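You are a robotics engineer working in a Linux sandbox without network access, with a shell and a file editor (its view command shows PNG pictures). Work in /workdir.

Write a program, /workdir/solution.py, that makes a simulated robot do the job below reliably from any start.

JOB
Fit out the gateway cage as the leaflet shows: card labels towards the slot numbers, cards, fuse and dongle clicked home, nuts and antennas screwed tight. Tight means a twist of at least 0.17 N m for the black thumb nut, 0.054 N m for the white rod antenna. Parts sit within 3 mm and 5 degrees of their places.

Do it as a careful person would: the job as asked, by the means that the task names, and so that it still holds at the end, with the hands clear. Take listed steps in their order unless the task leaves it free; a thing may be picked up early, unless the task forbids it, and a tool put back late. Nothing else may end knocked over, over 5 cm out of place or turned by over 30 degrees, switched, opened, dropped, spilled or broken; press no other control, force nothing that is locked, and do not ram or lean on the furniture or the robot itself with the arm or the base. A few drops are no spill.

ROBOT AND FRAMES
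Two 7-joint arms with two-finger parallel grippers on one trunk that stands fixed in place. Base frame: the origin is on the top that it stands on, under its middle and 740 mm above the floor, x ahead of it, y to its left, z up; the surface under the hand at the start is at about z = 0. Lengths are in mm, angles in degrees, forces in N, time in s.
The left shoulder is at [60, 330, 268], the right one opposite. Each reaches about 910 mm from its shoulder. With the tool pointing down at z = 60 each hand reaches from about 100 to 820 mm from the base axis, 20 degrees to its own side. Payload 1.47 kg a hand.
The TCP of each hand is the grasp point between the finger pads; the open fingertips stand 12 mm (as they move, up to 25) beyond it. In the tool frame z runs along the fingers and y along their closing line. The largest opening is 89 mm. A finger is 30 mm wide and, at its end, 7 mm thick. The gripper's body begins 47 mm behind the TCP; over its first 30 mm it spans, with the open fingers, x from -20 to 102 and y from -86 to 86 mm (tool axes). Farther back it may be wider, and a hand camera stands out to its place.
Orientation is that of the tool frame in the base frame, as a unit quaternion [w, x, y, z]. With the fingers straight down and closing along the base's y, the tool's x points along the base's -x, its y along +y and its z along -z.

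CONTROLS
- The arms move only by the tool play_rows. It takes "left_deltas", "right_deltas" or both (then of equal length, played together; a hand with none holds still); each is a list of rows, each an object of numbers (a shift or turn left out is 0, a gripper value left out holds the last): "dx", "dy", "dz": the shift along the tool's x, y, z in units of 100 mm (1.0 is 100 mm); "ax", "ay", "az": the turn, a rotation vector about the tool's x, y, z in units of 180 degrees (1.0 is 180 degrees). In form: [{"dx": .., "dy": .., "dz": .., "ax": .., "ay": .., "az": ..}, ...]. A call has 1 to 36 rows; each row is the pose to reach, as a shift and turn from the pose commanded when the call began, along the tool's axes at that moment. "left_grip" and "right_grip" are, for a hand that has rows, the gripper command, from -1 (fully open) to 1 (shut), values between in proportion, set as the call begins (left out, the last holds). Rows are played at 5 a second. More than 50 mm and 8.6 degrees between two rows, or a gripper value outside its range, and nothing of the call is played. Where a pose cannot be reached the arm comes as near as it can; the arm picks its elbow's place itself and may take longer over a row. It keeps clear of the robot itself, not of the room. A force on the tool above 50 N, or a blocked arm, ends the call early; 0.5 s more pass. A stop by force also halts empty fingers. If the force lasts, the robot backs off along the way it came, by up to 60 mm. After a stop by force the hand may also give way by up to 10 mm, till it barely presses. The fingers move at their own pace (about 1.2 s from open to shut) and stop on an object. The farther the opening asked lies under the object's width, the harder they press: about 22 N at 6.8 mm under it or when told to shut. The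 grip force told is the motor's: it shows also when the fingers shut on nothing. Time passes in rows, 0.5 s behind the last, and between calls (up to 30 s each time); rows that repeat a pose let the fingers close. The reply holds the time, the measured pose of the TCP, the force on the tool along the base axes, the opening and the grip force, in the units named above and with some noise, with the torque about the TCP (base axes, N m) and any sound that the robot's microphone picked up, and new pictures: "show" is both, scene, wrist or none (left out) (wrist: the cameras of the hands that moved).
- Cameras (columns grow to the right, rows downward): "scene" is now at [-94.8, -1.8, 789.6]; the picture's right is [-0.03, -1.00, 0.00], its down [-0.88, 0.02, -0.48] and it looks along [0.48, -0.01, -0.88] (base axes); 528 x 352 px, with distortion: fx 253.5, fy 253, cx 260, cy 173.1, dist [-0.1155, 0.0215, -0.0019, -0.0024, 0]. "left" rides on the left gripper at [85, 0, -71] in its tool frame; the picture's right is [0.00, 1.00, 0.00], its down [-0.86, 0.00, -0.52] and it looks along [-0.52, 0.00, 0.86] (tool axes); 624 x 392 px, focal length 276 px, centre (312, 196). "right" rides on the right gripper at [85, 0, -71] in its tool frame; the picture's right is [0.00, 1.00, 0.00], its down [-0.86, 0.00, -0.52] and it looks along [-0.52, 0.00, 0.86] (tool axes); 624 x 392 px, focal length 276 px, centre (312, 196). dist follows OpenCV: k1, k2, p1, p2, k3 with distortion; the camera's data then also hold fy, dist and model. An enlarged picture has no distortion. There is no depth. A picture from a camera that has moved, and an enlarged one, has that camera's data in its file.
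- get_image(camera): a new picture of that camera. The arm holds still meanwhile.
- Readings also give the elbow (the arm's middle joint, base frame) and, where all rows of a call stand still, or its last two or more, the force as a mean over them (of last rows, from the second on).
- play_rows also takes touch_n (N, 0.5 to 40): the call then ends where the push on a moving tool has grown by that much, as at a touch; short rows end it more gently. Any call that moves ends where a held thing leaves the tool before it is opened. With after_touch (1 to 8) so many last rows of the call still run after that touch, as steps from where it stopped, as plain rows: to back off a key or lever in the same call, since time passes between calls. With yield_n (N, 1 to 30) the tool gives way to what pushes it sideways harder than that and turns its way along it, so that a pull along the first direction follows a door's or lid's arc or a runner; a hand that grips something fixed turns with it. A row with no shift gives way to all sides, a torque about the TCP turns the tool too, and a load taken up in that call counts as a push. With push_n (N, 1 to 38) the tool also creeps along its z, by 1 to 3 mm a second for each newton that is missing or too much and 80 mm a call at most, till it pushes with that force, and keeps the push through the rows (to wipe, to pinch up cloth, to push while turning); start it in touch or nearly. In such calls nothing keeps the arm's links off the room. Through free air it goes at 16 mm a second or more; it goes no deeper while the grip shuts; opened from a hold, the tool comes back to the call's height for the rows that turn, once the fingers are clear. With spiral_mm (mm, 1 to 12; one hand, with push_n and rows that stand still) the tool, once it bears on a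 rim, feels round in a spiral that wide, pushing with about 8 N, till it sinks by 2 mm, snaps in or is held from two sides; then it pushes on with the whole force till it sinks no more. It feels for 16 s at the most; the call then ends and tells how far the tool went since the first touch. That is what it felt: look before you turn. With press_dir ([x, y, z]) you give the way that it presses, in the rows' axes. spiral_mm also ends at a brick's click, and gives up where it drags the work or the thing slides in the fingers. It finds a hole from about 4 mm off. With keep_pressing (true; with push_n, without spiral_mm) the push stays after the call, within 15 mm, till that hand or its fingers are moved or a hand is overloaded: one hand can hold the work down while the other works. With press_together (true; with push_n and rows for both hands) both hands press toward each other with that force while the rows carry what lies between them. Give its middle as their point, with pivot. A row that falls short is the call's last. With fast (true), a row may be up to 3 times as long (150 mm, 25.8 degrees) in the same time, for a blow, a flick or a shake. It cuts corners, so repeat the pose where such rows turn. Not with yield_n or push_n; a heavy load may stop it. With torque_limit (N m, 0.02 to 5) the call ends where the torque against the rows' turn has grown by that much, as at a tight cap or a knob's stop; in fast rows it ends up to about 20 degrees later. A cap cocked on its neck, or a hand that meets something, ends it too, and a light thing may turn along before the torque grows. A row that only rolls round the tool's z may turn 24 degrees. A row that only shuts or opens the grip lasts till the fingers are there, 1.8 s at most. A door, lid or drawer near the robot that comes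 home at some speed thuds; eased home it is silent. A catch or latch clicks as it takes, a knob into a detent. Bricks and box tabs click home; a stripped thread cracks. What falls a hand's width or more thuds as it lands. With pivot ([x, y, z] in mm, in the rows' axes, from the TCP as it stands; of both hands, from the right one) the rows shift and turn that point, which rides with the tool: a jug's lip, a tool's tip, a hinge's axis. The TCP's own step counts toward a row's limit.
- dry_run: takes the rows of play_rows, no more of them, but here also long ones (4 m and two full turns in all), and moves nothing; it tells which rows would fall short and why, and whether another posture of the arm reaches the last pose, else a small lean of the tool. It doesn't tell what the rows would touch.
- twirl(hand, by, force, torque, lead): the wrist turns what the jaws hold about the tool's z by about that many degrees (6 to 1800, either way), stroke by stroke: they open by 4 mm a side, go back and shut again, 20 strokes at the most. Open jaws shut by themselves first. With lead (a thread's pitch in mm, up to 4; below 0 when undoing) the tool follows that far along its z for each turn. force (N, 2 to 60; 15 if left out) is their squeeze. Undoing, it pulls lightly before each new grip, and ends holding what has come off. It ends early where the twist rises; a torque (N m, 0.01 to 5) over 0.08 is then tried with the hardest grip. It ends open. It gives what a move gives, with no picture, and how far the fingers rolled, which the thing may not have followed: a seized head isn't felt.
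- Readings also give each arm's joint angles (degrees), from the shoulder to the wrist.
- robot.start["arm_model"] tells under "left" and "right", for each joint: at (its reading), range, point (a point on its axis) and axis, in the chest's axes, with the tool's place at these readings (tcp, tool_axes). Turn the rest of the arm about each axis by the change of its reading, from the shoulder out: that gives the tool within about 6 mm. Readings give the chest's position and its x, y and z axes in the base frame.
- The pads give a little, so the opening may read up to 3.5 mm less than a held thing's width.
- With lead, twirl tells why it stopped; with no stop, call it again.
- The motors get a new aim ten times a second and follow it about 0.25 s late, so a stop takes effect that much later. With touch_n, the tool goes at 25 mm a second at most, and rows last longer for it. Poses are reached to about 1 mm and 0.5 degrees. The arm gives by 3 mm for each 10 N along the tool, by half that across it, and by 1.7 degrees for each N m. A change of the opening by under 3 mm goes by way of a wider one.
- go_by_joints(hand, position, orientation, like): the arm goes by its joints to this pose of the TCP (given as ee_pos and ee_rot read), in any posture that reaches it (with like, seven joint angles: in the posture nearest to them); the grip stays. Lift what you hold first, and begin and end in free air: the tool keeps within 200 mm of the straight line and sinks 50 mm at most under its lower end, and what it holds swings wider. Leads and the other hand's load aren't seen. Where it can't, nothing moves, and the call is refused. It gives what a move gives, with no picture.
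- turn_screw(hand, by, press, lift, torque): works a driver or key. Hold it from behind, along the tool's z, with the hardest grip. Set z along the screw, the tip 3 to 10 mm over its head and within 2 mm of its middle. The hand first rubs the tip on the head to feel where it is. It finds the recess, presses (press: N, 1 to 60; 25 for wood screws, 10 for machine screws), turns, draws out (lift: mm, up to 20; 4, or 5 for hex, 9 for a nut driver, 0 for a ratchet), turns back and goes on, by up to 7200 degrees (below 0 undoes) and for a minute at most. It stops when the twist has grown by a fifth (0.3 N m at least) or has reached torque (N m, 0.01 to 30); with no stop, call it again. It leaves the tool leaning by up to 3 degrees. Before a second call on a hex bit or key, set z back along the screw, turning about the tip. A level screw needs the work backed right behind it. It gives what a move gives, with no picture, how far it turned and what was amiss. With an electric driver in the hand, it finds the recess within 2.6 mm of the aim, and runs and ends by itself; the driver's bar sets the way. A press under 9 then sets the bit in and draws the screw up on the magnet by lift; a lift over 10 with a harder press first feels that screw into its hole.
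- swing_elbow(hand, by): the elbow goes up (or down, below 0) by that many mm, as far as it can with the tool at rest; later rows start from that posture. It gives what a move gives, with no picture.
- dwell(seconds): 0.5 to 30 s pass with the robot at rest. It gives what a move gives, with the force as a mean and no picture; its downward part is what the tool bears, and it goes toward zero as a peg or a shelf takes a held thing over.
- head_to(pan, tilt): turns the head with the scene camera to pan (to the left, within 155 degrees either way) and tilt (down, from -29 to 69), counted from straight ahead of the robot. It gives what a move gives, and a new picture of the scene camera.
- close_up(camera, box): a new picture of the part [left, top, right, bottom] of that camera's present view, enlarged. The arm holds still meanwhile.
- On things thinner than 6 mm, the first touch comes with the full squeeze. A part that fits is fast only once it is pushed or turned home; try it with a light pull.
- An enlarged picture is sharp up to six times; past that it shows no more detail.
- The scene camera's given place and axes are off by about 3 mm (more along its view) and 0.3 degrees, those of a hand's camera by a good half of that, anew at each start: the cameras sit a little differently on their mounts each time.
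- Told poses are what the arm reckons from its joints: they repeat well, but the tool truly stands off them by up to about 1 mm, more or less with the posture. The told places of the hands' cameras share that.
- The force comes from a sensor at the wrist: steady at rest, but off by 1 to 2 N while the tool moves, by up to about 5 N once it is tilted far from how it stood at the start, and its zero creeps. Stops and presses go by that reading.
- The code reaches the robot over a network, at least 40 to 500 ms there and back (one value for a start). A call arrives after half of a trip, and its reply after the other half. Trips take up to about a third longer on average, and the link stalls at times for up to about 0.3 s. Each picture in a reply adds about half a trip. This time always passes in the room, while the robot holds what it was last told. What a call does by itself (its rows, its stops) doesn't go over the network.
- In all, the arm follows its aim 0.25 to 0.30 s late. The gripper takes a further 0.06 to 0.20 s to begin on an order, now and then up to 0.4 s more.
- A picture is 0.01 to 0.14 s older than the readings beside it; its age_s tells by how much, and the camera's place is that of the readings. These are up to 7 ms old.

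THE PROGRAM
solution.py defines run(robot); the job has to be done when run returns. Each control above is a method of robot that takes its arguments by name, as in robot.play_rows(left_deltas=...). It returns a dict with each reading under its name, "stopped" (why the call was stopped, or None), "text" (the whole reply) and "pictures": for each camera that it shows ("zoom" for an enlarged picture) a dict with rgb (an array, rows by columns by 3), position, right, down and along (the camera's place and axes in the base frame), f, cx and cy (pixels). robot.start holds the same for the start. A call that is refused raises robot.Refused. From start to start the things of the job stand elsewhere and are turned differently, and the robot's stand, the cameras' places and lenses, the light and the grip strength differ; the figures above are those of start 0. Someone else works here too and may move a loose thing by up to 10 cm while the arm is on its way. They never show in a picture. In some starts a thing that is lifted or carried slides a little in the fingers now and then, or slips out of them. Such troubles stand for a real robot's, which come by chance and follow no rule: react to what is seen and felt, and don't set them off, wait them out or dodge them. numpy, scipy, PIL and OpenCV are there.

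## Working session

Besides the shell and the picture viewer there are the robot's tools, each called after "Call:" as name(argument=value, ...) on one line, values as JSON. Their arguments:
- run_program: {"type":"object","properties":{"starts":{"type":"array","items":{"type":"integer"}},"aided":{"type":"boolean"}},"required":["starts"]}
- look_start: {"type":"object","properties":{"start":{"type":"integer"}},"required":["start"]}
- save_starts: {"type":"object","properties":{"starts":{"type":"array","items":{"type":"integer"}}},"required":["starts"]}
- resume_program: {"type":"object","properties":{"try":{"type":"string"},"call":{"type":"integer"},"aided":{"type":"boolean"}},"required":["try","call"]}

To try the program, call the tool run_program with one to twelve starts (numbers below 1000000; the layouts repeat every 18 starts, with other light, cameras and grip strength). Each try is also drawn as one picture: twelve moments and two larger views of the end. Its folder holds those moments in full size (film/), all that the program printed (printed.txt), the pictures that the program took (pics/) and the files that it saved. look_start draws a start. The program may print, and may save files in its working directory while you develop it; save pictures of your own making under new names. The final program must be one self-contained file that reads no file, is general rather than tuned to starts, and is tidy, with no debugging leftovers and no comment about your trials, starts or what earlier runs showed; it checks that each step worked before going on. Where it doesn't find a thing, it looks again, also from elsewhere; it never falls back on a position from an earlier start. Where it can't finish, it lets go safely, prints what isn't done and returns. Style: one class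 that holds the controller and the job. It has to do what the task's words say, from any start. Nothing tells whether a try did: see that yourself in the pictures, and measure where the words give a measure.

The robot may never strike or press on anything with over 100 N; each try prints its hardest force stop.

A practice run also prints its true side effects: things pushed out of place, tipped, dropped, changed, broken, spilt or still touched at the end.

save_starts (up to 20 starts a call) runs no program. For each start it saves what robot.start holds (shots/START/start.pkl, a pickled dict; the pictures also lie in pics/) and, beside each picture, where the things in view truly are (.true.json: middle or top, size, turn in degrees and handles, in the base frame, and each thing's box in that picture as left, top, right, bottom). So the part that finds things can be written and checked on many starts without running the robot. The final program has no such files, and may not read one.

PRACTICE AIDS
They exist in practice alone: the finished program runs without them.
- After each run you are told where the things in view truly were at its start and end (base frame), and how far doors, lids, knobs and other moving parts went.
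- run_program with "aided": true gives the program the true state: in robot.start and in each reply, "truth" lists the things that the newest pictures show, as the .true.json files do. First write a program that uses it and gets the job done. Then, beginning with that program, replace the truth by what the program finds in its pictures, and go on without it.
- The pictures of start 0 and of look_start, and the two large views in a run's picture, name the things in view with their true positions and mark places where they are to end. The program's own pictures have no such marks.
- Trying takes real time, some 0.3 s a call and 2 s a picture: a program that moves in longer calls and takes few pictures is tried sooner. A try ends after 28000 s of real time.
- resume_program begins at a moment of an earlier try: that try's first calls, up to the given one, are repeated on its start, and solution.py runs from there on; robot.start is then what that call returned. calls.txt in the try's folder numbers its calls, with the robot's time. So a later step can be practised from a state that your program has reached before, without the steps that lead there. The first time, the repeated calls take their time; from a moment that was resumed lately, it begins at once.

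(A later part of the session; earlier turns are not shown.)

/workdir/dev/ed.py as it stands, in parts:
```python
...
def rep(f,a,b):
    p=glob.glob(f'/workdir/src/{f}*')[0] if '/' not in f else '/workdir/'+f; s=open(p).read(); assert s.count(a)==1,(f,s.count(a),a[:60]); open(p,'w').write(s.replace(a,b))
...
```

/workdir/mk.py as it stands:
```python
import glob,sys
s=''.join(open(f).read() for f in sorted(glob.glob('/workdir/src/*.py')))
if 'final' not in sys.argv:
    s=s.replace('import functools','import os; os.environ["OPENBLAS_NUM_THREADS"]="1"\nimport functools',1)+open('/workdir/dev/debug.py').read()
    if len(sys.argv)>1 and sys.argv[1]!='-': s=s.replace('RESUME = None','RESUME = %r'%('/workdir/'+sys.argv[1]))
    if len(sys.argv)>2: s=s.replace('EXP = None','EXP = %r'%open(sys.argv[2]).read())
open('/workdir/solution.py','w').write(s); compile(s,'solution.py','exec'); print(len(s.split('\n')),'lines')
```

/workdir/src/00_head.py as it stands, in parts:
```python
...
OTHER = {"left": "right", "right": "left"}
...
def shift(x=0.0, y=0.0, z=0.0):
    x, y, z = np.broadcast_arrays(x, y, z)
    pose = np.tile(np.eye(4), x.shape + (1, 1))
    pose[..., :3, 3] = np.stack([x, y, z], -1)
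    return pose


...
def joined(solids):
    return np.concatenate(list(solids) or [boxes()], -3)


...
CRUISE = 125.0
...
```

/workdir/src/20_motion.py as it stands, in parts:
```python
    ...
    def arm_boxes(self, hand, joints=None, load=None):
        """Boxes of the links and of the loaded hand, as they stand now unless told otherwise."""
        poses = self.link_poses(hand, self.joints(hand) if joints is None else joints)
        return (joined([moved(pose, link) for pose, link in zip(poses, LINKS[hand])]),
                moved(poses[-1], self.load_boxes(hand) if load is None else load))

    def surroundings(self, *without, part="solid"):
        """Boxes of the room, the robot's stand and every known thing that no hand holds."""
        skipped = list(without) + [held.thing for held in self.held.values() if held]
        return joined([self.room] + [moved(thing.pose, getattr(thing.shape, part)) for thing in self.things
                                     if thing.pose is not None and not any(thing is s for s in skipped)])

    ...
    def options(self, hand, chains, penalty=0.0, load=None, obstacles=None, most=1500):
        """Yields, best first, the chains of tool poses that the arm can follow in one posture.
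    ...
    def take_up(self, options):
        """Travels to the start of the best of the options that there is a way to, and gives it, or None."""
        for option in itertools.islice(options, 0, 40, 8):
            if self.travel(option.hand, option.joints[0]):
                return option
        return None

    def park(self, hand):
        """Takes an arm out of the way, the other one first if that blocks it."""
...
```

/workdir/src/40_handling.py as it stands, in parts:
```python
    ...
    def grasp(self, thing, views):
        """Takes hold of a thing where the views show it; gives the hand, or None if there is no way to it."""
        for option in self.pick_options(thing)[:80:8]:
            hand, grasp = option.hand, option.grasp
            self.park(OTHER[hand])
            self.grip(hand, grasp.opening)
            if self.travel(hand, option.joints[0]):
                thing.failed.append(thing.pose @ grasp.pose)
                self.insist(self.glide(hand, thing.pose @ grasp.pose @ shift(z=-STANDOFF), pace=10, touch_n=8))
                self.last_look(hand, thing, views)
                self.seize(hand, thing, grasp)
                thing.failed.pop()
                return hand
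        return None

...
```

```bash
cd /workdir && cat > /tmp/e.py <<'E'
from ed import *
rep('40','''        self.park(OTHER[hand])
        if not self.take_up(self.options(hand, np.stack([shift(z=CRUISE) @ tools, tools], 1), cost)):
''','''        self.park(OTHER[hand])
        obstacles = joined([self.surroundings(), *self.arm_boxes(OTHER[hand])])
        if not self.take_up(self.options(hand, np.stack([shift(z=CRUISE) @ tools, tools], 1), cost, obstacles=obstacles)):
''')
E
./py.sh /tmp/e.py; cat src/05_shapes.py src/06_things.py src/07_views.py
```

```text
# ---------------------------------------------------------------- models of the things

# Ranges of hue, saturation and brightness.
PALETTE = {"red": (-14, 13, 0.33, 1, 25, 300), "orange": (15, 34, 0.4, 1, 45, 300), "brown": (14, 34, 0.22, 1, 30, 215),
           "yellow": (39, 62, 0.45, 1, 50, 300), "gold": (26, 72, 0.27, 1, 50, 300),
           "olive": (28, 64, 0.11, 0.75, 20, 185), "green": (100, 158, 0.18, 1, 15, 300),
           "blue": (205.5, 228, 0.38, 1, 30, 300), "purple": (248, 290, 0.22, 1, 25, 300),
           "black": (-30, 330, 0, 1, 0, 55), "white": (-30, 330, 0, 0.14, 168, 400),
           "metal": (-30, 330, 0, 0.14, 145, 400), "grey": (-30, 330, 0, 0.14, 40, 175)}
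COLOURS = list(PALETTE)
BLACK, WHITE, METAL, GREY = (COLOURS.index(name) for name in ("black", "white", "metal", "grey"))
IN_A_ROD = ((0.7, 0.7, 1), (0.93, 0.36, 1), (0.36, 0.93, 1))


def block(colour, x, y, z, rounded=0.0, solid=True):
    """A box; a single number stands for a span as far to both sides."""
    spans = np.array([(-s, s) if np.isscalar(s) else sorted(s) for s in (x, y, z)], float)
    return Record(colour=colour, spans=spans, rounded=rounded, solid=solid, rod=False)


def rod(colour, radius, z, x=0.0, y=0.0, solid=True):
    """A cylinder along z."""
    spans = np.array([(x - radius, x + radius), (y - radius, y + radius), z], float)
    return Record(colour=colour, spans=spans, rounded=0.0, solid=solid, rod=True)


def spread(half, step):
    count = int(2 * half / step + 0.41)
    return half * (2 * np.arange(count) + 1 - count) / max(count, 1)


def piece_edges(piece, step):
    """Points along a piece's edges: place, direction, both face normals, radius of rounding."""
    centre, half, axes = piece.spans.mean(1), np.diff(piece.spans)[:, 0] / 2, np.eye(3)
    if piece.rod:
        for angle in spread(np.pi, min(step / round(half[X] + 0.21), 0.8)):
            radial = np.array([np.cos(angle), np.sin(angle), 0])
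            for end in (axes[Z], -axes[Z])[:1 + (half[Z] > 1.2)]:
                yield centre + half[X] * radial + half[Z] * end, np.cross(end, radial), end, radial, 0.0
        for along, sign in itertools.product(spread(half[Z], step), (-1, 1)):
            yield centre + along * axes[Z], sign * axes[Z], np.zeros(3), np.zeros(3), half[X]
        return
    half = half - piece.rounded
    for k, first, second in itertools.product((X, Y, Z), (-1, 1), (-1, 1)):
        a, b = first * axes[(k + 1) % 3], second * axes[(k + 2) % 3]
        for along in spread(half[k], step):
            yield centre + (a + b) * half + along * axes[k], np.cross(a, b), a, b, piece.rounded


def piece_faces(piece, step):
    """Points on a piece's faces with their normals."""
    centre, half, axes = piece.spans.mean(1), np.diff(piece.spans)[:, 0] / 2, np.eye(3)
    for k, sign in itertools.product((X, Y, Z), (-1, 1)):
        i, j = (k + 1) % 3, (k + 2) % 3
        for a, b in itertools.product(*[spread(h, min(step, max(2 * h, 3))) for h in half[[i, j]]]):
            point, normal = sign * half[k] * axes[k] + a * axes[i] + b * axes[j], sign * axes[k]
            if piece.rod and k != Z:
                normal = unit(point * [1, 1, 0])
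                point = half[X] * normal + point * axes[Z]
            if not (piece.rod and k == Z and np.hypot(a, b) > 0.9 * half[X]):
                yield centre + point, normal


def model(step, *pieces):
    """Edge points, face points and boxes of a thing; pieces with no colour are only in the way."""
    seen = [piece for piece in pieces if piece.colour]
    edges = [(*edge, COLOURS.index(piece.colour)) for piece in seen for edge in piece_edges(piece, step)]
    faces = [(*face, COLOURS.index(piece.colour)) for piece in seen for face in piece_faces(piece, 2 * step)]
    bodies = [piece for piece in pieces if piece.solid]
    solid = boxes(*[piece.spans for piece in bodies])
    opaque = np.array([np.column_stack([box[:, :4], box[:, 4] * share - 0.3 - 0.35 * piece.rounded])
                       for box, piece in zip(solid, bodies)
                       for share in (IN_A_ROD[:1 + 2 * (box[X, 4] > 5)] if piece.rod else [1])])
    low, high = (solid[..., 3] - solid[..., 4]).min(0), (solid[..., 3] + solid[..., 4]).max(0)
    return Record(edges=Record(**dict(zip(("point", "along", "face_a", "face_b", "radius", "colour"),
                                          map(np.array, zip(*edges))))),
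                  faces=Record(**dict(zip(("point", "normal", "colour"), map(np.array, zip(*faces))))),
                  solid=solid, opaque=opaque, centre=(low + high) / 2, radius=norm(high - low) / 2)


def combined(shape, part, pose):
    """A model with another one fixed to it."""
    def merged(mine, theirs):
        return Record(**{key: np.concatenate([getattr(mine, key), values if values.ndim == 1 else
                                              placed(pose, values) if key == "point" else rotated(pose, values)])
                         for key, values in vars(theirs).items()})

    return Record(edges=merged(shape.edges, part.edges), faces=merged(shape.faces, part.faces),
                  solid=joined([shape.solid, moved(pose, part.solid)]),
                  opaque=joined([shape.opaque, moved(pose, part.opaque)]), centre=shape.centre, radius=shape.radius)


SLOTS = -51.0 + 24 * np.arange(7)
CAGE_TOP = 78.0
STUDS = ((-114.5, -47.0), (114.5, -47.0))
SOCKET_Y = 40.0
SIDES = (-1, 1)
GUIDES = [(-111.5, -104), (-64.2, -54.1), (96.1, 111.5)] + [(x + 3.1, x + 20.9) for x in SLOTS[:-1]]
CAGE = model(4, *[block("metal", (s * 111.5, s * 118.3), 61.5, (2.9, CAGE_TOP)) for s in SIDES],
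             *[block("metal", 111.5, (s * 50.6, s * 58.2), (2.9, CAGE_TOP)) for s in SIDES],
             *[rod("metal", 2.4, (CAGE_TOP, 101.6), *stud) for stud in STUDS],
             block("metal", 111.5, 61.1, (1.5, 2.9)), block("green", (-64.9, 106.9), 44.6, (9, 10.4)),
             *[block("red", span, (s * 46.3, s * 50.6), (77.9, CAGE_TOP), solid=False)
               for s in SIDES for span in GUIDES],
             *[block("white", (x + s * 1.55, x + s * 4.25), 38.8, (16.5, 16.6), solid=False)
               for s in SIDES for x in SLOTS])


def card(colour, board, *fittings):
    """A card; its origin is the middle of the underside of its plate, its label is towards -y."""
    return model(2, block(colour, 11.5, 55.9, (0, 2.4)), block(colour, 6.2, 15, (0, 20), rounded=2),
                 block(board, 0.8, 50, (-68.1, 0)), block("gold", (0.85, 0.9), 35.7, (-67.7, -62), solid=False),
                 *fittings)


AERIAL_SOCKET = (rod("gold", 4.8, (2.4, 5.5), y=SOCKET_Y), rod("gold", 2.8, (4, 10.8), y=SOCKET_Y),
                 rod("gold", 1.9, (11, 12.5), y=SOCKET_Y))
SHAPES = {
    "cage": CAGE,
    "tray": model(6, *[block("grey", (s * 117.5, s * 120), 125, (0, 9)) for s in SIDES],
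                  *[block("grey", 120, (s * 122.5, s * 125), (0, 9)) for s in SIDES],
                  block("grey", 117.5, 122.5, (0, 4)),
                  *[block("grey", 93.3, wall, (4, 34)) for wall in ((-2, 5.7), (98.7, 106.5))]),
    "fan": model(2, block("metal", 11.5, 56, (0, 2.4)), block("metal", 6.1, 15, (0, 19.8), rounded=2),
                 block("black", 10.6, 49.9, (-68, 0))),
    "filter": model(2, block("white", 4.6, 15, (-4, 20), rounded=1.5), block("white", 4.6, 50, (-68, -0.5))),
    "red card": card("red", "green", rod("black", 6.9, (2.4, 12.3), y=SOCKET_Y)),
    "green card": card("green", "green", *[rod("white", 1.65, (2.4, 3), x, y, solid=False)
                                           for x in (-4, 4) for y in (28, 36, 44)]),
    "yellow card": card("yellow", "olive", *AERIAL_SOCKET),
    "black card": card("black", "blue", block("white", 4.6, (SOCKET_Y - 8.3, SOCKET_Y + 8.3), (2.4, 11.5))),
    "blue card": card("blue", "blue", block("white", 8, (32, 46), (2.4, 3.4))),
    "orange card": card("orange", "olive", *AERIAL_SOCKET),
    "lock bar": model(2, block("metal", 121.7, 7.2, (0, 8.6)),
                      *[rod("metal", 2.7, (8.5, 8.6), x, solid=False) for x, _ in STUDS]),
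    "nut": model(1.5, rod("black", 11.85, (5, 18)), rod("black", 3.3, (17.9, 18), solid=False), rod("black", 7.3, (0, 5))),
    "fuse": model(1.5, rod("brown", 7, (11.1, 32.8)), rod("brown", 6, (33, 34)), rod("metal", 3, (0.4, 11))),
    "dongle": model(1.5, block("purple", 4.5, 9, (9.2, 44), rounded=1.5), block("metal", 2.3, 6, (0, 9.2))),
    "antenna": model(1.5, rod("white", 6.3, (10, 61.8)), rod("white", 5, (62, 64)), rod("gold", 6.3, (0.6, 10))),
}
LEAFLET = model(8, block("white", (0, 299), 210, (-3, 0)), block(None, (60, 299), 210, (-40, -3)))
LEAFLET_SLOPE = 61.5
ROUND = ("nut", "fuse", "antenna")
LEVEL = ("cage", "tray")
UNLATCHED = ("fan", "filter", "lock bar")
SMALL = ("dongle",) + ROUND
TIGHT = {"nut": 0.17, "antenna": 0.054}
PITCH = {"nut": 0.8, "antenna": 0.7}
# How high over its seat a part first meets it; cards, fan and filter have the depth of the cage.
ENTRY = {"lock bar": 21.2, "nut": 12.6, "fuse": 10.0, "dongle": 9.1, "antenna": 7.0}
CAGE_DEPTH = 68.1
HANDLE_WIDTH = 12.4

# ---------------------------------------------------------------- pictures

EDGE_TURN = 10.0    # weight of an edge's direction against its place in a look-up
SHEET = 2000.0      # spacing that keeps views and colours apart in a look-up
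UNHIDDEN = 15       # the bit of a pixel that the robot doesn't cover
MAT = np.array([86.0, 110.0, 122.0])


def white_balance(pictures):
    """Gains that bring the table's mat to its usual colour."""
    pixels = np.vstack([picture["rgb"][::6, ::6].reshape(-1, 3) for picture in pictures]) + 1.0
    blueness = pixels[:, 2] / pixels[:, 0]
    gains = MAT / np.median(pixels[blueness > np.percentile(blueness, 60)], 0)
    return np.clip(gains / gains[1], 0.88, 1.12) * np.clip(gains[1], 0.8, 1.25)


def colour_bits(image):
    """For each pixel, one bit for each colour of the palette that it may be."""
    hue, saturation, value = cv2.split(cv2.cvtColor(image, cv2.COLOR_RGB2HSV))
    hue = (hue + 30) % 360 - 30
    bits = np.zeros(hue.shape, np.uint16)
    for bit, (name, (h0, h1, s0, s1, v0, v1)) in enumerate(PALETTE.items()):
        match = (hue >= h0) & (hue <= h1) & (saturation >= s0) & (saturation <= s1) & (value >= v0) & (value <= v1)
        if name == "black":
            match |= (saturation < 0.16) & (value < 92)
        bits |= match.astype(np.uint16) << bit
    return bits


def edge_bits(inside, outside):
    """The colours that an edge may bound: metal mirrors any, black shines grey and white is shaded."""
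    value = inside.max(1)
    dull = np.ptp(inside, axis=1) < 0.16 * value
    return (colour_bits(np.vstack([inside, np.zeros((1, 3), np.float32)])[None])[0, :-1] | 1 << METAL | 1 << GREY
            | (dull & (value < np.minimum(outside.max(1), 130))) << BLACK
            | (dull & (value > 70) | (inside.min(1) > outside.min(1) + 25)) << WHITE)


def camera_pose(picture):
    pose = shift(*picture["position"])
    axes = np.column_stack([picture["right"], picture["down"], picture["along"]])
    pose[:3, :3] = Rotation.from_matrix(axes).as_matrix()
    return pose


def pixels_at(image, uv):
    """Interpolated pixel values at a list of picture points."""
    count = len(uv)
    grid = np.resize(uv.astype(np.float32), (count // 1024 + 1, 1024, 2))
    values = cv2.remap(image, grid, None, cv2.INTER_LINEAR, borderMode=cv2.BORDER_REPLICATE)
    return values.reshape((-1,) + image.shape[2:])[:count]


def make_view(picture, pose, gains, blockers):
    """A picture with its colour classes and its edge points, each listed once for either side."""
    image = cv2.GaussianBlur(picture["rgb"].astype(np.float32), (0, 0), 0.9)
    gx, gy = (cv2.Scharr(image, cv2.CV_32F, *order, scale=1 / 32) for order in ((1, 0), (0, 1)))
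    xx, yy, xy = dot(gx, gx), dot(gy, gy), dot(gx, gy)
    strength = np.sqrt((xx + yy + np.hypot(xx - yy, 2 * xy)) / 6)
    rows, columns = np.nonzero(strength[2:-2, 2:-2] > 1.2 + 3.5 * np.percentile(strength[::4, ::4], 25))
    at = (rows + 2, columns + 2)
    angle = np.arctan2(2 * xy[at], xx[at] - yy[at]) / 2
    uv, normal = np.column_stack(at[::-1]), np.column_stack([np.cos(angle), np.sin(angle)])
    here, before, after = strength[at], pixels_at(strength, uv - normal), pixels_at(strength, uv + normal)
    crest = (here > before) & (here >= after)
    offset = (after - before)[crest] / (2 * (2 * here - before - after)[crest])
    uv, normal = uv[crest] + offset[:, None] * normal[crest], normal[crest]
    uv, normal = np.vstack([uv, uv]), np.vstack([normal, -normal])
    image *= gains
    inside, outside = pixels_at(image, uv - 2 * normal), pixels_at(image, uv + 2 * normal)
    view = Record(pose=pose, eye=pose[:3, 3], f=picture["f"], centre=np.array([picture["cx"], picture["cy"]]) - 0.5,
                  size=np.array(image.shape[1::-1]), blockers=blockers,
                  edges=np.column_stack([uv, EDGE_TURN * normal]), edge_colours=edge_bits(inside, outside))
    free = ~hidden(view.eye, view.eye + 700 * rays_of(view, 8), blockers)
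    view.colours = (colour_bits(image) | 1 << UNHIDDEN) * full_size(view, free.astype(np.uint8))
    return view


def rays_of(view, step):
    """Lines of sight through a grid of pixels."""
    grid = (np.stack(np.meshgrid(*[np.arange(step / 2 - 0.5, n, step) for n in view.size]), -1) - view.centre) / view.f
    return rotated(view.pose, unit(np.dstack([grid, np.ones(grid.shape[:2])])))


def full_size(view, grid):
    return cv2.resize(grid, view.size, interpolation=cv2.INTER_NEAREST)


def lowest_seen(view, solid):
    """For each pixel, the height down to which it looks steeply and past the boxes."""
    rays = 1000 * rays_of(view, 4)
    heights = view.eye[Z] + rays[..., Z] * free_share(view.eye, view.eye + rays, solid)
    return full_size(view, np.where(rays[..., Z] < -620, heights, np.inf).astype(np.float32))


def project(view, points):
    """Picture points, depths, and whether they fall inside the picture."""
    local = (points - view.eye) @ view.pose[:3, :3]
    depth = np.maximum(local[..., Z], 1.0)
    uv = view.centre + view.f * local[..., :2] / depth[..., None]
    return uv, depth, ((uv > 3) & (uv < view.size - 4)).all(-1) & (depth > 20)


def in_the_way(eye, centre, radius, solid):
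    """Those boxes that may hide part of a ball from the eye."""
    half = solid[..., 4] + radius
    start, end = (dot(np.swapaxes(solid[..., :3], 1, 2), (point - solid[..., 3])[:, None]) for point in (eye, centre))
    pace = 1 / (end - start + 1e-12)
    enter, leave = (-start * pace - half * abs(pace)).max(1), (-start * pace + half * abs(pace)).min(1)
    return solid[np.maximum(enter, 0) < np.minimum(leave, 1)]


def outline(shape, pose, eye, others):
    """Edge points of a model that an eye sees, with their outward normals, in the model's frame."""
    edges, back = shape.edges, inv(pose)
    local_eye = placed(back, eye[None])[0]
    sight = unit(local_eye - edges.point)
    front_a, front_b = dot(sight, edges.face_a) > 0, dot(sight, edges.face_b) > 0
    outward = unit(np.cross(edges.along, sight))
    outward[dot(outward, edges.face_a + edges.face_b) < 0] *= -1
    shown = np.where(edges.radius > 0, (front_a != front_b) | ~edges.face_a.any(1), front_a | front_b)
    index = np.flatnonzero(shown & (abs(dot(sight, edges.along)) < 0.97))
    points = edges.point[index] + edges.radius[index, None] * outward[index]
    others = in_the_way(eye, placed(pose, shape.centre[None])[0], shape.radius, others)
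    free = ~hidden(local_eye, points, joined([shape.opaque, moved(back, others)]))
    return index[free], points[free], outward[index[free]]


def evidence(shape, views, around=None, reach=0.0):
    """The edge points of the views that have a model's colours, ready for look-up."""
    rows = [np.full((1, 4), -1e6)]
    for number, view in enumerate(views):
        near = True
        if around is not None:
            uv, depth, _ = project(view, around)
            near = norm(view.edges[:, :2] - uv) < 1.6 * view.f * reach / depth
        for colour in np.unique(shape.edges.colour):
            chosen = near & (view.edge_colours >> colour & 1 > 0)
            rows.append(view.edges[chosen] + [SHEET * number, SHEET * colour, 0, 0])
    return Record(views=views, tree=cKDTree(np.vstack(rows), balanced_tree=False, compact_nodes=False))


def sightings(shape, pose, views, others, most):
    """The model's edge points that show in the views, as flat arrays."""
    rows, middle = [], placed(pose, shape.centre[None])[0]
    for number, view in enumerate(views):
        uv, depth, _ = project(view, middle)
        if (abs(uv - view.size / 2) < view.size / 2 + view.f * shape.radius / depth).all():
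            index, points, outward = outline(shape, pose, view.eye, joined([others, view.blockers]))
            inside = project(view, placed(pose, points))[2]
            rows.append((np.full(inside.sum(), number), index[inside], points[inside], outward[inside]))
    if sum(len(row[0]) for row in rows) < 12:
        return None
    number, index, points, outward = map(np.concatenate, zip(*rows))
    keep = np.random.default_rng(0).permutation(len(number))[:most]
    number, index = number[keep], index[keep]
    return Record(view=number, index=index, point=points[keep], outward=outward[keep], total=len(points),
                  sheet=SHEET * np.column_stack([number, shape.edges.colour[index]]),
                  camera=np.array([view.pose for view in views])[number],
                  f=np.array([view.f for view in views])[number],
                  centre=np.array([view.centre for view in views])[number])


def misfit(seen, pose, tree, reach):
    """How far out the nearest like edge lies from each sighted point (mm), and mm per pixel."""
    local = ((placed(pose, seen.point) - seen.camera[:, :3, 3])[:, None] @ seen.camera[:, :3, :3])[:, 0]
    normal = (rotated(pose, seen.outward)[:, None] @ seen.camera[:, :3, :2])[:, 0]
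    depth = np.maximum(local[:, Z], 1.0)
    uv = seen.sheet + seen.centre + seen.f[:, None] * local[:, :2] / depth[:, None]
    pixel, normal = depth * norm(normal) / seen.f, unit(normal)
    distance, nearest = tree.query(np.column_stack([uv, EDGE_TURN * normal]),
                                   distance_upper_bound=6 + reach / np.median(pixel))
    found = tree.data[np.minimum(nearest, tree.n - 1)]
    across = dot(found[:, :2] - uv, normal)
    beside = norm(found[:, :2] - uv - across[:, None] * normal)
    alike = (np.isfinite(distance) & (dot(found[:, 2:], normal) > 0.87 * EDGE_TURN)
             & (beside < 2 + 0.6 * reach / pixel))
    return np.where(alike, across * pixel, 1e3), pixel


def fit(shape, pose, proof, others, slack, scales=(4, 2, 1, 0.4), most=700, frame=np.eye(4)):
    """Moves a model onto the edges in the views, from coarse to fine scales (mm).

    slack is how far it may move along and about the axes of a frame within it (mm, degrees).
    """
    prior, axes = pose, frame[:3, :3].T
    strain = np.block([[axes, np.cross(frame[:3, 3], axes)], [np.zeros((3, 3)), np.degrees(axes)]]) / np.c_[list(slack)]
    stiffness = strain.T @ strain
    seen, seen_at = None, None
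    for scale in scales:
        if seen is None or np.hypot(*apart(seen_at, pose)) > 3:
            seen, seen_at = sightings(shape, pose, proof.views, others, most), pose
        if seen is None:
            return Record(pose=pose, score=0.0, total=0)
        slopes = np.column_stack([seen.outward, np.cross(seen.point, seen.outward)])
        for _ in range(6):
            error, pixel = misfit(seen, pose, proof.tree, 2.5 * scale)
            width = np.maximum(scale, 0.7 * pixel)
            weight = np.exp(-0.5 * (error / (1.3 * width)) ** 2) / width ** 2 * min(1, 100 / len(error))
            curvature = slopes.T @ (weight[:, None] * slopes) + stiffness
            pull = slopes.T @ (weight * error) - stiffness @ untwist(inv(prior) @ pose)
            damping = np.diag(np.repeat([1, shape.radius ** 2], 3)) * 0.05 / scale ** 2
            step = np.linalg.solve(curvature + damping, pull)
            pose = pose @ twist(step)
            if norm(step[:3]) + shape.radius * norm(step[3:]) < 0.1 * scale:
                break
    error, pixel = misfit(seen, pose, proof.tree, 1.0)
    match = np.exp(-0.5 * (error / np.maximum(max(scales[-1], 0.5), 0.7 * pixel)) ** 2)
    return Record(pose=pose, score=match.mean(), total=seen.total, seen=seen, match=match)


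def mount_error(shape, pose, proof, others, slack):
    """How a camera truly sits against its told place, from its views of one thing all round."""
    stiffness = np.diag(1 / (np.array([*slack, 2, 2, 2, 0.3, 0.3, 0.3]) * np.tile(np.repeat([1, np.pi / 180], 3), 2)) ** 2)
    seen = sightings(shape, pose, proof.views, others, 4000)
    told, total = seen.camera, np.zeros(12)
    point, outward = (dot((inv(told) @ pose)[:, :3], np.column_stack([rows, np.full(len(rows), one)])[:, None])
                      for rows, one in ((seen.point, 1), (seen.outward, 0)))
    slopes = np.column_stack([seen.outward, np.cross(seen.point, seen.outward), -outward, -np.cross(point, outward)])
    for scale in np.repeat([2, 1, 0.5, 0.3], 5):
        seen.camera = told @ twist(total[6:])
        error, pixel = misfit(seen, pose @ twist(total[:6]), proof.tree, 2.5 * scale)
        width = np.maximum(scale, 0.5 * pixel)
        weight = 0.2 * np.exp(-0.5 * (error / (1.3 * width)) ** 2) / width ** 2
        total += np.linalg.solve(slopes.T @ (weight[:, None] * slopes) + stiffness,
                                 slopes.T @ (weight * error) - stiffness @ total)
    return twist(total[6:]), pose @ twist(total[:6])
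```

```bash
cd /workdir && cat src/08_search.py
```

```text
# ---------------------------------------------------------------- finding things

CELL = 4.0
HEADINGS = 8
PLAINEST_FIRST = ("red card", "yellow card", "orange card", "green card", "fan", "blue card", "black card",
                  "lock bar", "filter", "dongle", "fuse", "antenna", "nut")
LEANING = [(15, 0), (30, 0), (45, 0)] + list(itertools.product((60, 71, 81, 91, 101, 112), range(-30, 31, 10)))


def rests(kind):
    """The tilts and rolls in which a thing rests on a flat surface, and those in which it may be propped."""
    if kind in LEVEL:
        return [(0, 0)], []
    if kind == "lock bar":
        return [(0, 0)], [(4, 0), (8, 0), (14, 0), (20, 0), (28, 0), (0, 90)]
    if kind == "nut":
        return [(0, 0), (48, 0), (90, 0), (180, 0)], [(20, 0), (130, 0)]
    if kind in ("fuse", "antenna", "dongle"):
        return [(0, 0), (90, 0)], [(12, 0), (75, 0), (105, 0), (0, 90)]
    return [(0, 0), (81 if "card" in kind else 90, 0)], LEANING


def look_volume(views, low, high, solid):
    """For each cell over the table, the share of the views that show there each colour, and edges of each heading."""
    origin = np.array([low[X], low[Y], -CELL])
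    nx, ny = ((np.array(high) - low) / CELL).astype(int)
    counts = np.zeros((32, ny, nx, 16 + HEADINGS), np.uint8)
    for view in views:
        lens = np.array([[view.f, 0, view.centre[0]], [0, view.f, view.centre[1]], [0, 0, 1]])
        lowest, edges = np.where(view.colours, lowest_seen(view, solid) - 6, np.inf), view.edges[:len(view.edges) // 2]
        edge_lowest = lowest[edges[:, 1].astype(int), edges[:, 0].astype(int)]
        rays = rotated(view.pose, np.column_stack([(edges[:, :2] - view.centre) / view.f, np.ones(len(edges))]))
        across = unit(np.cross(rays, edges[:, 3:1:-1] * [1, -1] @ view.pose[:3, :2].T)[:, :2])
        heading = np.floor(np.arctan2(across[:, Y], across[:, X]) * HEADINGS / np.pi).astype(int)
        channels = 16 + np.array([[heading], [heading + 1]]) % HEADINGS
        for level, layer in enumerate(counts):
            height = origin[Z] + CELL * level
            bits, shown = view.colours * (lowest < height), edge_lowest < height
            plane = (lens @ (inv(view.pose) @ shift(*origin) @ shift(z=CELL * level))[:3])[:, [X, Y, 3]] * [CELL, CELL, 1]
            warped = cv2.warpPerspective(bits, plane, (nx, ny), flags=cv2.INTER_NEAREST | cv2.WARP_INVERSE_MAP)
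            layer[..., :16] += np.unpackbits(warped.view(np.uint8), bitorder="little").reshape(ny, nx, 16)
            places = (view.eye - origin + rays[shown] * (height - view.eye[Z]) / rays[shown, Z:])[:, :2]
            cells = np.round([(places + side * across[shown]) / CELL for side in SIDES])
            cells = np.clip(cells, 0, [nx - 1, ny - 1]).astype(int)
            layer[cells[..., Y], cells[..., X], channels[..., shown]] += 1
    for layer in counts:
        layer[:] = np.minimum(layer / np.maximum(layer[..., UNHIDDEN, None], np.float32(2)), 1) * 255
        layer[[0, -1]] = layer[:, [0, -1]] = 0
    return Record(share=np.ascontiguousarray(np.moveaxis(counts, -1, 0)), origin=origin)


def stencil(thing, lean):
    """What a leaning model shows from above: colours within, none of them around it, and level edges."""
    shape = thing.shape
    eye, faces, pick = np.array([0, 0, 500.0]), shape.faces, np.random.default_rng(0).permutation
    points = placed(lean, faces.point)
    up = (rotated(lean, faces.normal)[:, Z] > 0.3) & ~hidden(eye, points, moved(lean, shape.opaque))
    index, rim, outward = outline(shape, lean, eye, boxes())
    rim, outward, along = placed(lean, rim), rotated(lean, outward), rotated(lean, shape.edges.along[index])
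    clear = ~hidden(eye, 2 * (rim + 7 * outward) - eye, moved(lean, shape.solid))
    inner, outer, lines = (pick(np.flatnonzero(mask))[:most] for mask, most in
                           ((up, 90), (clear, 40), (abs(along[:, Z]) < 0.6, 80)))
    weights = np.bincount(faces.colour[inner])[faces.colour[inner]] ** -0.6
    colour = COLOURS.index("red") if thing.kind == "cage" else np.bincount(faces.colour[up]).argmax()
    like = points[up & (faces.colour == colour)]
    anchor = like[np.argmin(norm(like - like.mean(0)))]
    return Record(point=np.vstack([points[inner], (rim + 7 * outward)[outer], rim[lines]]) - anchor,
                  colour=np.concatenate([faces.colour[inner], shape.edges.colour[index[outer]]]),
                  heading=np.degrees(np.arctan2(along[lines, X], -along[lines, Y])), anchor=anchor, key=colour,
                  weight=np.concatenate([0.6 * weights / weights.sum(), np.full(len(outer), -0.5 / len(outer)),
                                         np.full(len(lines), 1 / len(lines))]) / 255)


def hunches(thing, leans, volume, heights, support, count):
    """The poses, well apart and not under other things, in which a leaning thing suits the volume best."""
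    shape, flat = thing.shape, volume.share.ravel()
    strides, cells, found = np.array(volume.share.strides), {}, []
    for tilt, roll in leans:
        lean = turn(X, roll) @ turn(Y, tilt)
        marks = stencil(thing, lean)
        if marks.key not in cells:
            places = np.argwhere(volume.share[marks.key] > 60)[:, ::-1]
            cells[marks.key] = places[volume.origin[Z] + CELL * places[:, Z] > heights[places[:, Y], places[:, X]]]
        places = cells[marks.key]
        lowest = volume.origin[Z] + CELL * places[:, Z] - marks.anchor[Z] + foot(shape, lean)
        places = places[(lowest > -4) & (lowest < support[places[:, Y], places[:, X]])]
        starts, order = places @ strides[:0:-1], np.random.default_rng(0).permutation(len(marks.point))
        for yaw in np.linspace(0, 360, int(0.8 * norm(marks.point[:, :2]).max()) * bool(len(places)), endpoint=False):
            channels = np.append(marks.colour, 16 + np.round((marks.heading + yaw) * HEADINGS / 180) % HEADINGS)
            offsets = np.column_stack([np.round(rotated(turn(Z, yaw), marks.point) / CELL), channels]).astype(int) @ strides[::-1]
            best, scores = np.arange(len(starts)), 0
            for batch, keep in zip(np.split(order, [10, 40]), (1500, 150, 150)):
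                scores = scores + marks.weight[batch] @ flat.take(offsets[batch, None] + starts[best], mode="clip")
                kept = np.argpartition(-scores, min(keep, len(scores) - 1))[:keep]
                best, scores = best[kept], scores[kept]
            for _ in range(5):
                k = scores.argmax()
                found.append((scores[k], places[best[k]], yaw, marks.anchor, lean))
                scores[abs(places[best] - places[best[k]]).max(1) < 4] = 0
    found.sort(key=lambda hunch: -hunch[0])
    corners, chosen = shape.centre + 0.7 * shape.radius * np.vstack([np.eye(3), -np.eye(3)]), []
    for score, place, yaw, anchor, lean in found[:400]:
        pose = shift(*volume.origin + CELL * place) @ turn(Z, yaw) @ shift(*-anchor) @ lean
        here = placed(pose, corners[2::3] if thing.kind in ROUND else corners)
        fresh = all(max(norm(here[:, None] - there).min(1).max(), norm(here[-1] - there[-1])) > 6 for _, there in chosen)
        nearby = sum(norm(here.mean(0) - there.mean(0)) < 0.6 * shape.radius for _, there in chosen)
        if score > 0.3 and fresh and nearby < count / 3 and len(chosen) < count:
            chosen.append((pose, here))
    return [pose for pose, _ in chosen]


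def skyline(volume, solid):
    """How high the boxes stand over each column of a volume."""
    heights = np.full(volume.share.shape[2:], -9.0)
    signs = np.array(list(itertools.product(SIDES, repeat=3)))
    outlines = [box[:, 3] + (signs * box[:, 4]) @ box[:, :3].T for box in solid]
    for points in sorted(outlines, key=lambda points: points[:, Z].max()):
        hull = cv2.convexHull(np.round((points - volume.origin)[:, :2] / CELL).astype(np.int32))
        cv2.fillConvexPoly(heights, hull, points[:, Z].max())
    return heights


def foot(shape, pose):
    return placed(pose, shape.edges.point)[:, Z].min()


def loose_slack(kind):
    return (8, 8, 1, 0.3, 0.3, 8) if kind in LEVEL else (8, 8, 8, 10, 10, 10)


def candidates(thing, volume, views, others):
    """Fitted poses that a thing may have, the likeliest first; one that was lifted may lie on other things."""
    kind, shape, results, heights = thing.kind, thing.shape, [], skyline(volume, others)
    support = (3 if kind in LEVEL else 16) + thing.lifted * cv2.dilate(heights.clip(0), np.ones((21, 21)))
    stable, propped = rests(kind)
    poses = [hunch @ spin for leans, count in [([lean], 6) for lean in stable] + [(propped, 9)]
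             for hunch in hunches(thing, leans, volume, heights, support, count)
             for spin in turn(Z, np.arange(0, 360, 90 if kind in LEVEL else 360))]
    for pose in poses + [thing.pose] * (thing.pose is not None):
        middle = placed(pose, shape.centre[None])[0]
        near = sorted((view for view in views if project(view, middle)[2]),
                      key=lambda view: norm(view.eye - middle) + 150 * hidden(view.eye, middle, others))[:7]
        proof = evidence(shape, near, middle, shape.radius + 10)
        result = fit(shape, pose, proof, others, loose_slack(kind), (3, 1.5, 0.7), 300)
        tilt = np.degrees(np.arccos(np.clip(result.pose[Z, Z], -1, 1)))
        likely = 0.3 if foot(shape, result.pose) < -4 else 1 if min(abs(tilt - rest) for rest, _ in stable) < 5 else 0.8
        likely *= (result.total + 10) / (result.total + 40)
        results.append(Record(pose=result.pose, merit=likely * merit(shape, result, near, others)))
    return sorted(results, key=lambda result: -result.merit)


def merit(shape, result, views, others):
    """How well a fit is borne out by edges and colours, without being sunk into other things."""
    specks = moved(shift(*placed(result.pose, shape.faces.point[::3]).T), boxes((0,) * 6))
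    buried = np.mean(gap(specks, others, 1) < 0)
    return (result.score * result.total / (result.total + 10) * np.clip(1.4 - 2.5 * buried, 0, 1)
            * np.sqrt(colour_match(shape, result.pose, views, others)))


def telltales(thing, pose, proof, others):
    """How well the views bear out what is on one side only: a card's fittings and contacts, a tray's outer rack."""
    result = fit(thing.shape, pose, proof, others, (0.1,) * 6, (1.5 if thing.kind == "tray" else 0.5,), 6000)
    if not result.total:
        return 0.0
    (x, y, z), support = result.seen.point.T, result.match - 0.25
    sight = unit(placed(inv(pose), result.seen.camera[:, :3, 3]) - result.seen.point)
    raised = (y > 22) & (z > (10 if thing.kind == "tray" else np.where(sight[:, Z] > 0.3, 2.5, 4.5)))
    contacts = (abs(z + 62) < 0.5) & (abs(y) < 36) & (sight[:, X] > 0.3)
    return support[raised].sum() + 0.5 * support[contacts].sum()


def colour_match(shape, pose, views, others):
    """The share of a model's faces that have their colour in the views; small pieces count more, the main one must show."""
    faces, hits, tries = shape.faces, np.zeros(len(COLOURS)), np.zeros(len(COLOURS))
    points, normals = placed(pose, faces.point), rotated(pose, faces.normal)
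    middle = placed(pose, shape.centre[None])[0]
    lit = normals[:, Z] > np.where(np.isin(faces.colour, (WHITE, METAL)), 0.5, -0.1)
    for view in views:
        uv, _, inside = project(view, points)
        index = np.flatnonzero(inside & lit & (dot(normals, unit(view.eye - points)) > 0.35))
        solid = joined([moved(pose, shape.opaque), in_the_way(view.eye, middle, shape.radius, others)])
        index = index[~hidden(view.eye, points[index], solid)]
        bits = view.colours[tuple(np.round(uv[index, ::-1]).astype(int).T)]
        np.add.at(hits, faces.colour[index], bits >> faces.colour[index] & 1)
        np.add.at(tries, faces.colour[index], bits >> UNHIDDEN)
    share, main = (hits / np.sqrt(tries + 1)).sum() / max(np.sqrt(tries).sum(), 1), faces.colour[0]
    return share if main in (WHITE, METAL, GREY) else min(share, 4 * (hits[main] + 2) / (tries[main] + 2))


def straightened(picture):
    """A picture of the head's camera without its lens's distortion."""
    lens, plain = (np.array([[picture["f"], 0, picture["cx"]], [0, fy, picture["cy"]], [0, 0, 1]])
                   for fy in (picture.get("fy", picture["f"]), picture["f"]))
    return {**picture, "rgb": cv2.undistort(picture["rgb"], lens, np.array(picture.get("dist", [0.0] * 5)), None, plain)}


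def colours_at(picture, points):
    """A picture's colours where it shows the points, not a number for those outside it."""
    local = placed(inv(camera_pose(picture)), points.reshape(-1, 3))
    uv = [picture["cx"], picture["cy"]] + picture["f"] * local[:, :2] / np.maximum(local[:, Z:], 1)
    colours = pixels_at(cv2.blur(picture["rgb"], (3, 3)), uv) + 3.0
    colours[((uv < 0) | (uv > picture["rgb"].shape[1::-1])).any(1)] = np.nan
    return colours.reshape(points.shape)


def table_corners(pictures):
    """The near right and the far left corner of the blue mat."""
    grid = np.stack(np.meshgrid(np.arange(-200, 1000, 4.0), np.arange(-1100, 1100, 4.0), [0.0]), -1)[:, :, 0]
    colours = np.array([colours_at(picture, grid) for picture in pictures])
    blueness = colours[..., 2] / colours[..., 0]
    usual = np.nanpercentile(blueness[:, norm(grid - [300, 0, 0]) < 350], 80)
    mat = cv2.morphologyEx((blueness > 0.87 * usual).any(0).astype(np.uint8), cv2.MORPH_OPEN, np.ones((7, 7)))
    _, patches, sizes, _ = cv2.connectedComponentsWithStats(cv2.dilate(mat, np.ones((25, 25))))
    points = grid[(patches == 1 + sizes[1:, cv2.CC_STAT_AREA].argmax()) & (mat > 0)]
    return np.percentile(points[:, :2], [0.1, 99.9], axis=0)


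def leaflet_pose(pictures, low, high):
    """Where the leaflet leans at the back of the table, by the bright rim of its lower half."""
    rim = np.array([(0, y, -1, 0) for y in np.linspace(-200, 200, 21)]
                   + [(x, 210 * side, 0, side) for x in np.linspace(10, 150, 10) for side in SIDES])
    pairs = np.pad([rim[:, :2] + away * rim[:, 2:] for away in (-6, 8)], ((0, 0), (0, 0), (0, 1)))
    x, y, yaw = np.meshgrid(high[X] - np.arange(150, 280, 5), np.arange(low[Y] + 200, high[Y] - 200, 6), np.arange(-8, 9, 2))
    poses = (shift(x, y, 4) @ turn(Z, yaw) @ turn(Y, -LEAFLET_SLOPE)).reshape(-1, 1, 4, 4)
    contrast = 0
    for picture in pictures:
        red = colours_at(picture, placed(poses, pairs))[..., 0]
        contrast = contrast + np.nansum(np.clip(red[:, 0] - red[:, 1], -20, 60), 1)
    return poses[contrast.argmax(), 0]
```

```bash
cd /workdir && python mk.py final && python - <<'E'
import ast,re,collections
s=open('solution.py').read(); t=ast.parse(s)
names=[n.name for n in ast.walk(t) if isinstance(n,(ast.FunctionDef,ast.ClassDef))]+[x.id for n in t.body if isinstance(n,ast.Assign) for tg in n.targets for x in ast.walk(tg) if isinstance(x,ast.Name)]
for n in names:
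    if len(re.findall(r'\b'+n+r'\b',s))<2: print('unused',n)
for f in ast.walk(t):
    if isinstance(f,ast.FunctionDef):
        st={x.id for x in ast.walk(f) if isinstance(x,ast.Name) and isinstance(x.ctx,ast.Store)}|{a.arg for a in f.args.args}
        ld={x.id for x in ast.walk(f) if isinstance(x,ast.Name) and isinstance(x.ctx,ast.Load)}
        u=st-ld-{'_','self'}
        if u: print(f.name,u)
print(max(map(len,s.split('\n'))), sum(len(l)>120 for l in s.split('\n')))
E
python -m pyflakes solution.py 2>&1 | head; python mk.py; df -h /workdir | tail -1; du -sh runs; free -m
```

```text
2006 lines
unused run
unused __init__
telltales {'x'}
131 34
python3.13: No module named pyflakes
2106 lines
/dev/vda        252G   26G   56G  32% /
24G	runs
               total        used        free      shared  buff/cache   available
Mem:            3984         443        3323          13         512        3541
Swap:              0           0           0
```

```bash
cd /workdir && sed -i 's/    (x, y, z), support = result.seen.point.T/    (_, y, z), support = result.seen.point.T/' src/08_search.py && python mk.py && rm -rf src_044 && cp -r src src_044
```

```text
2106 lines
```

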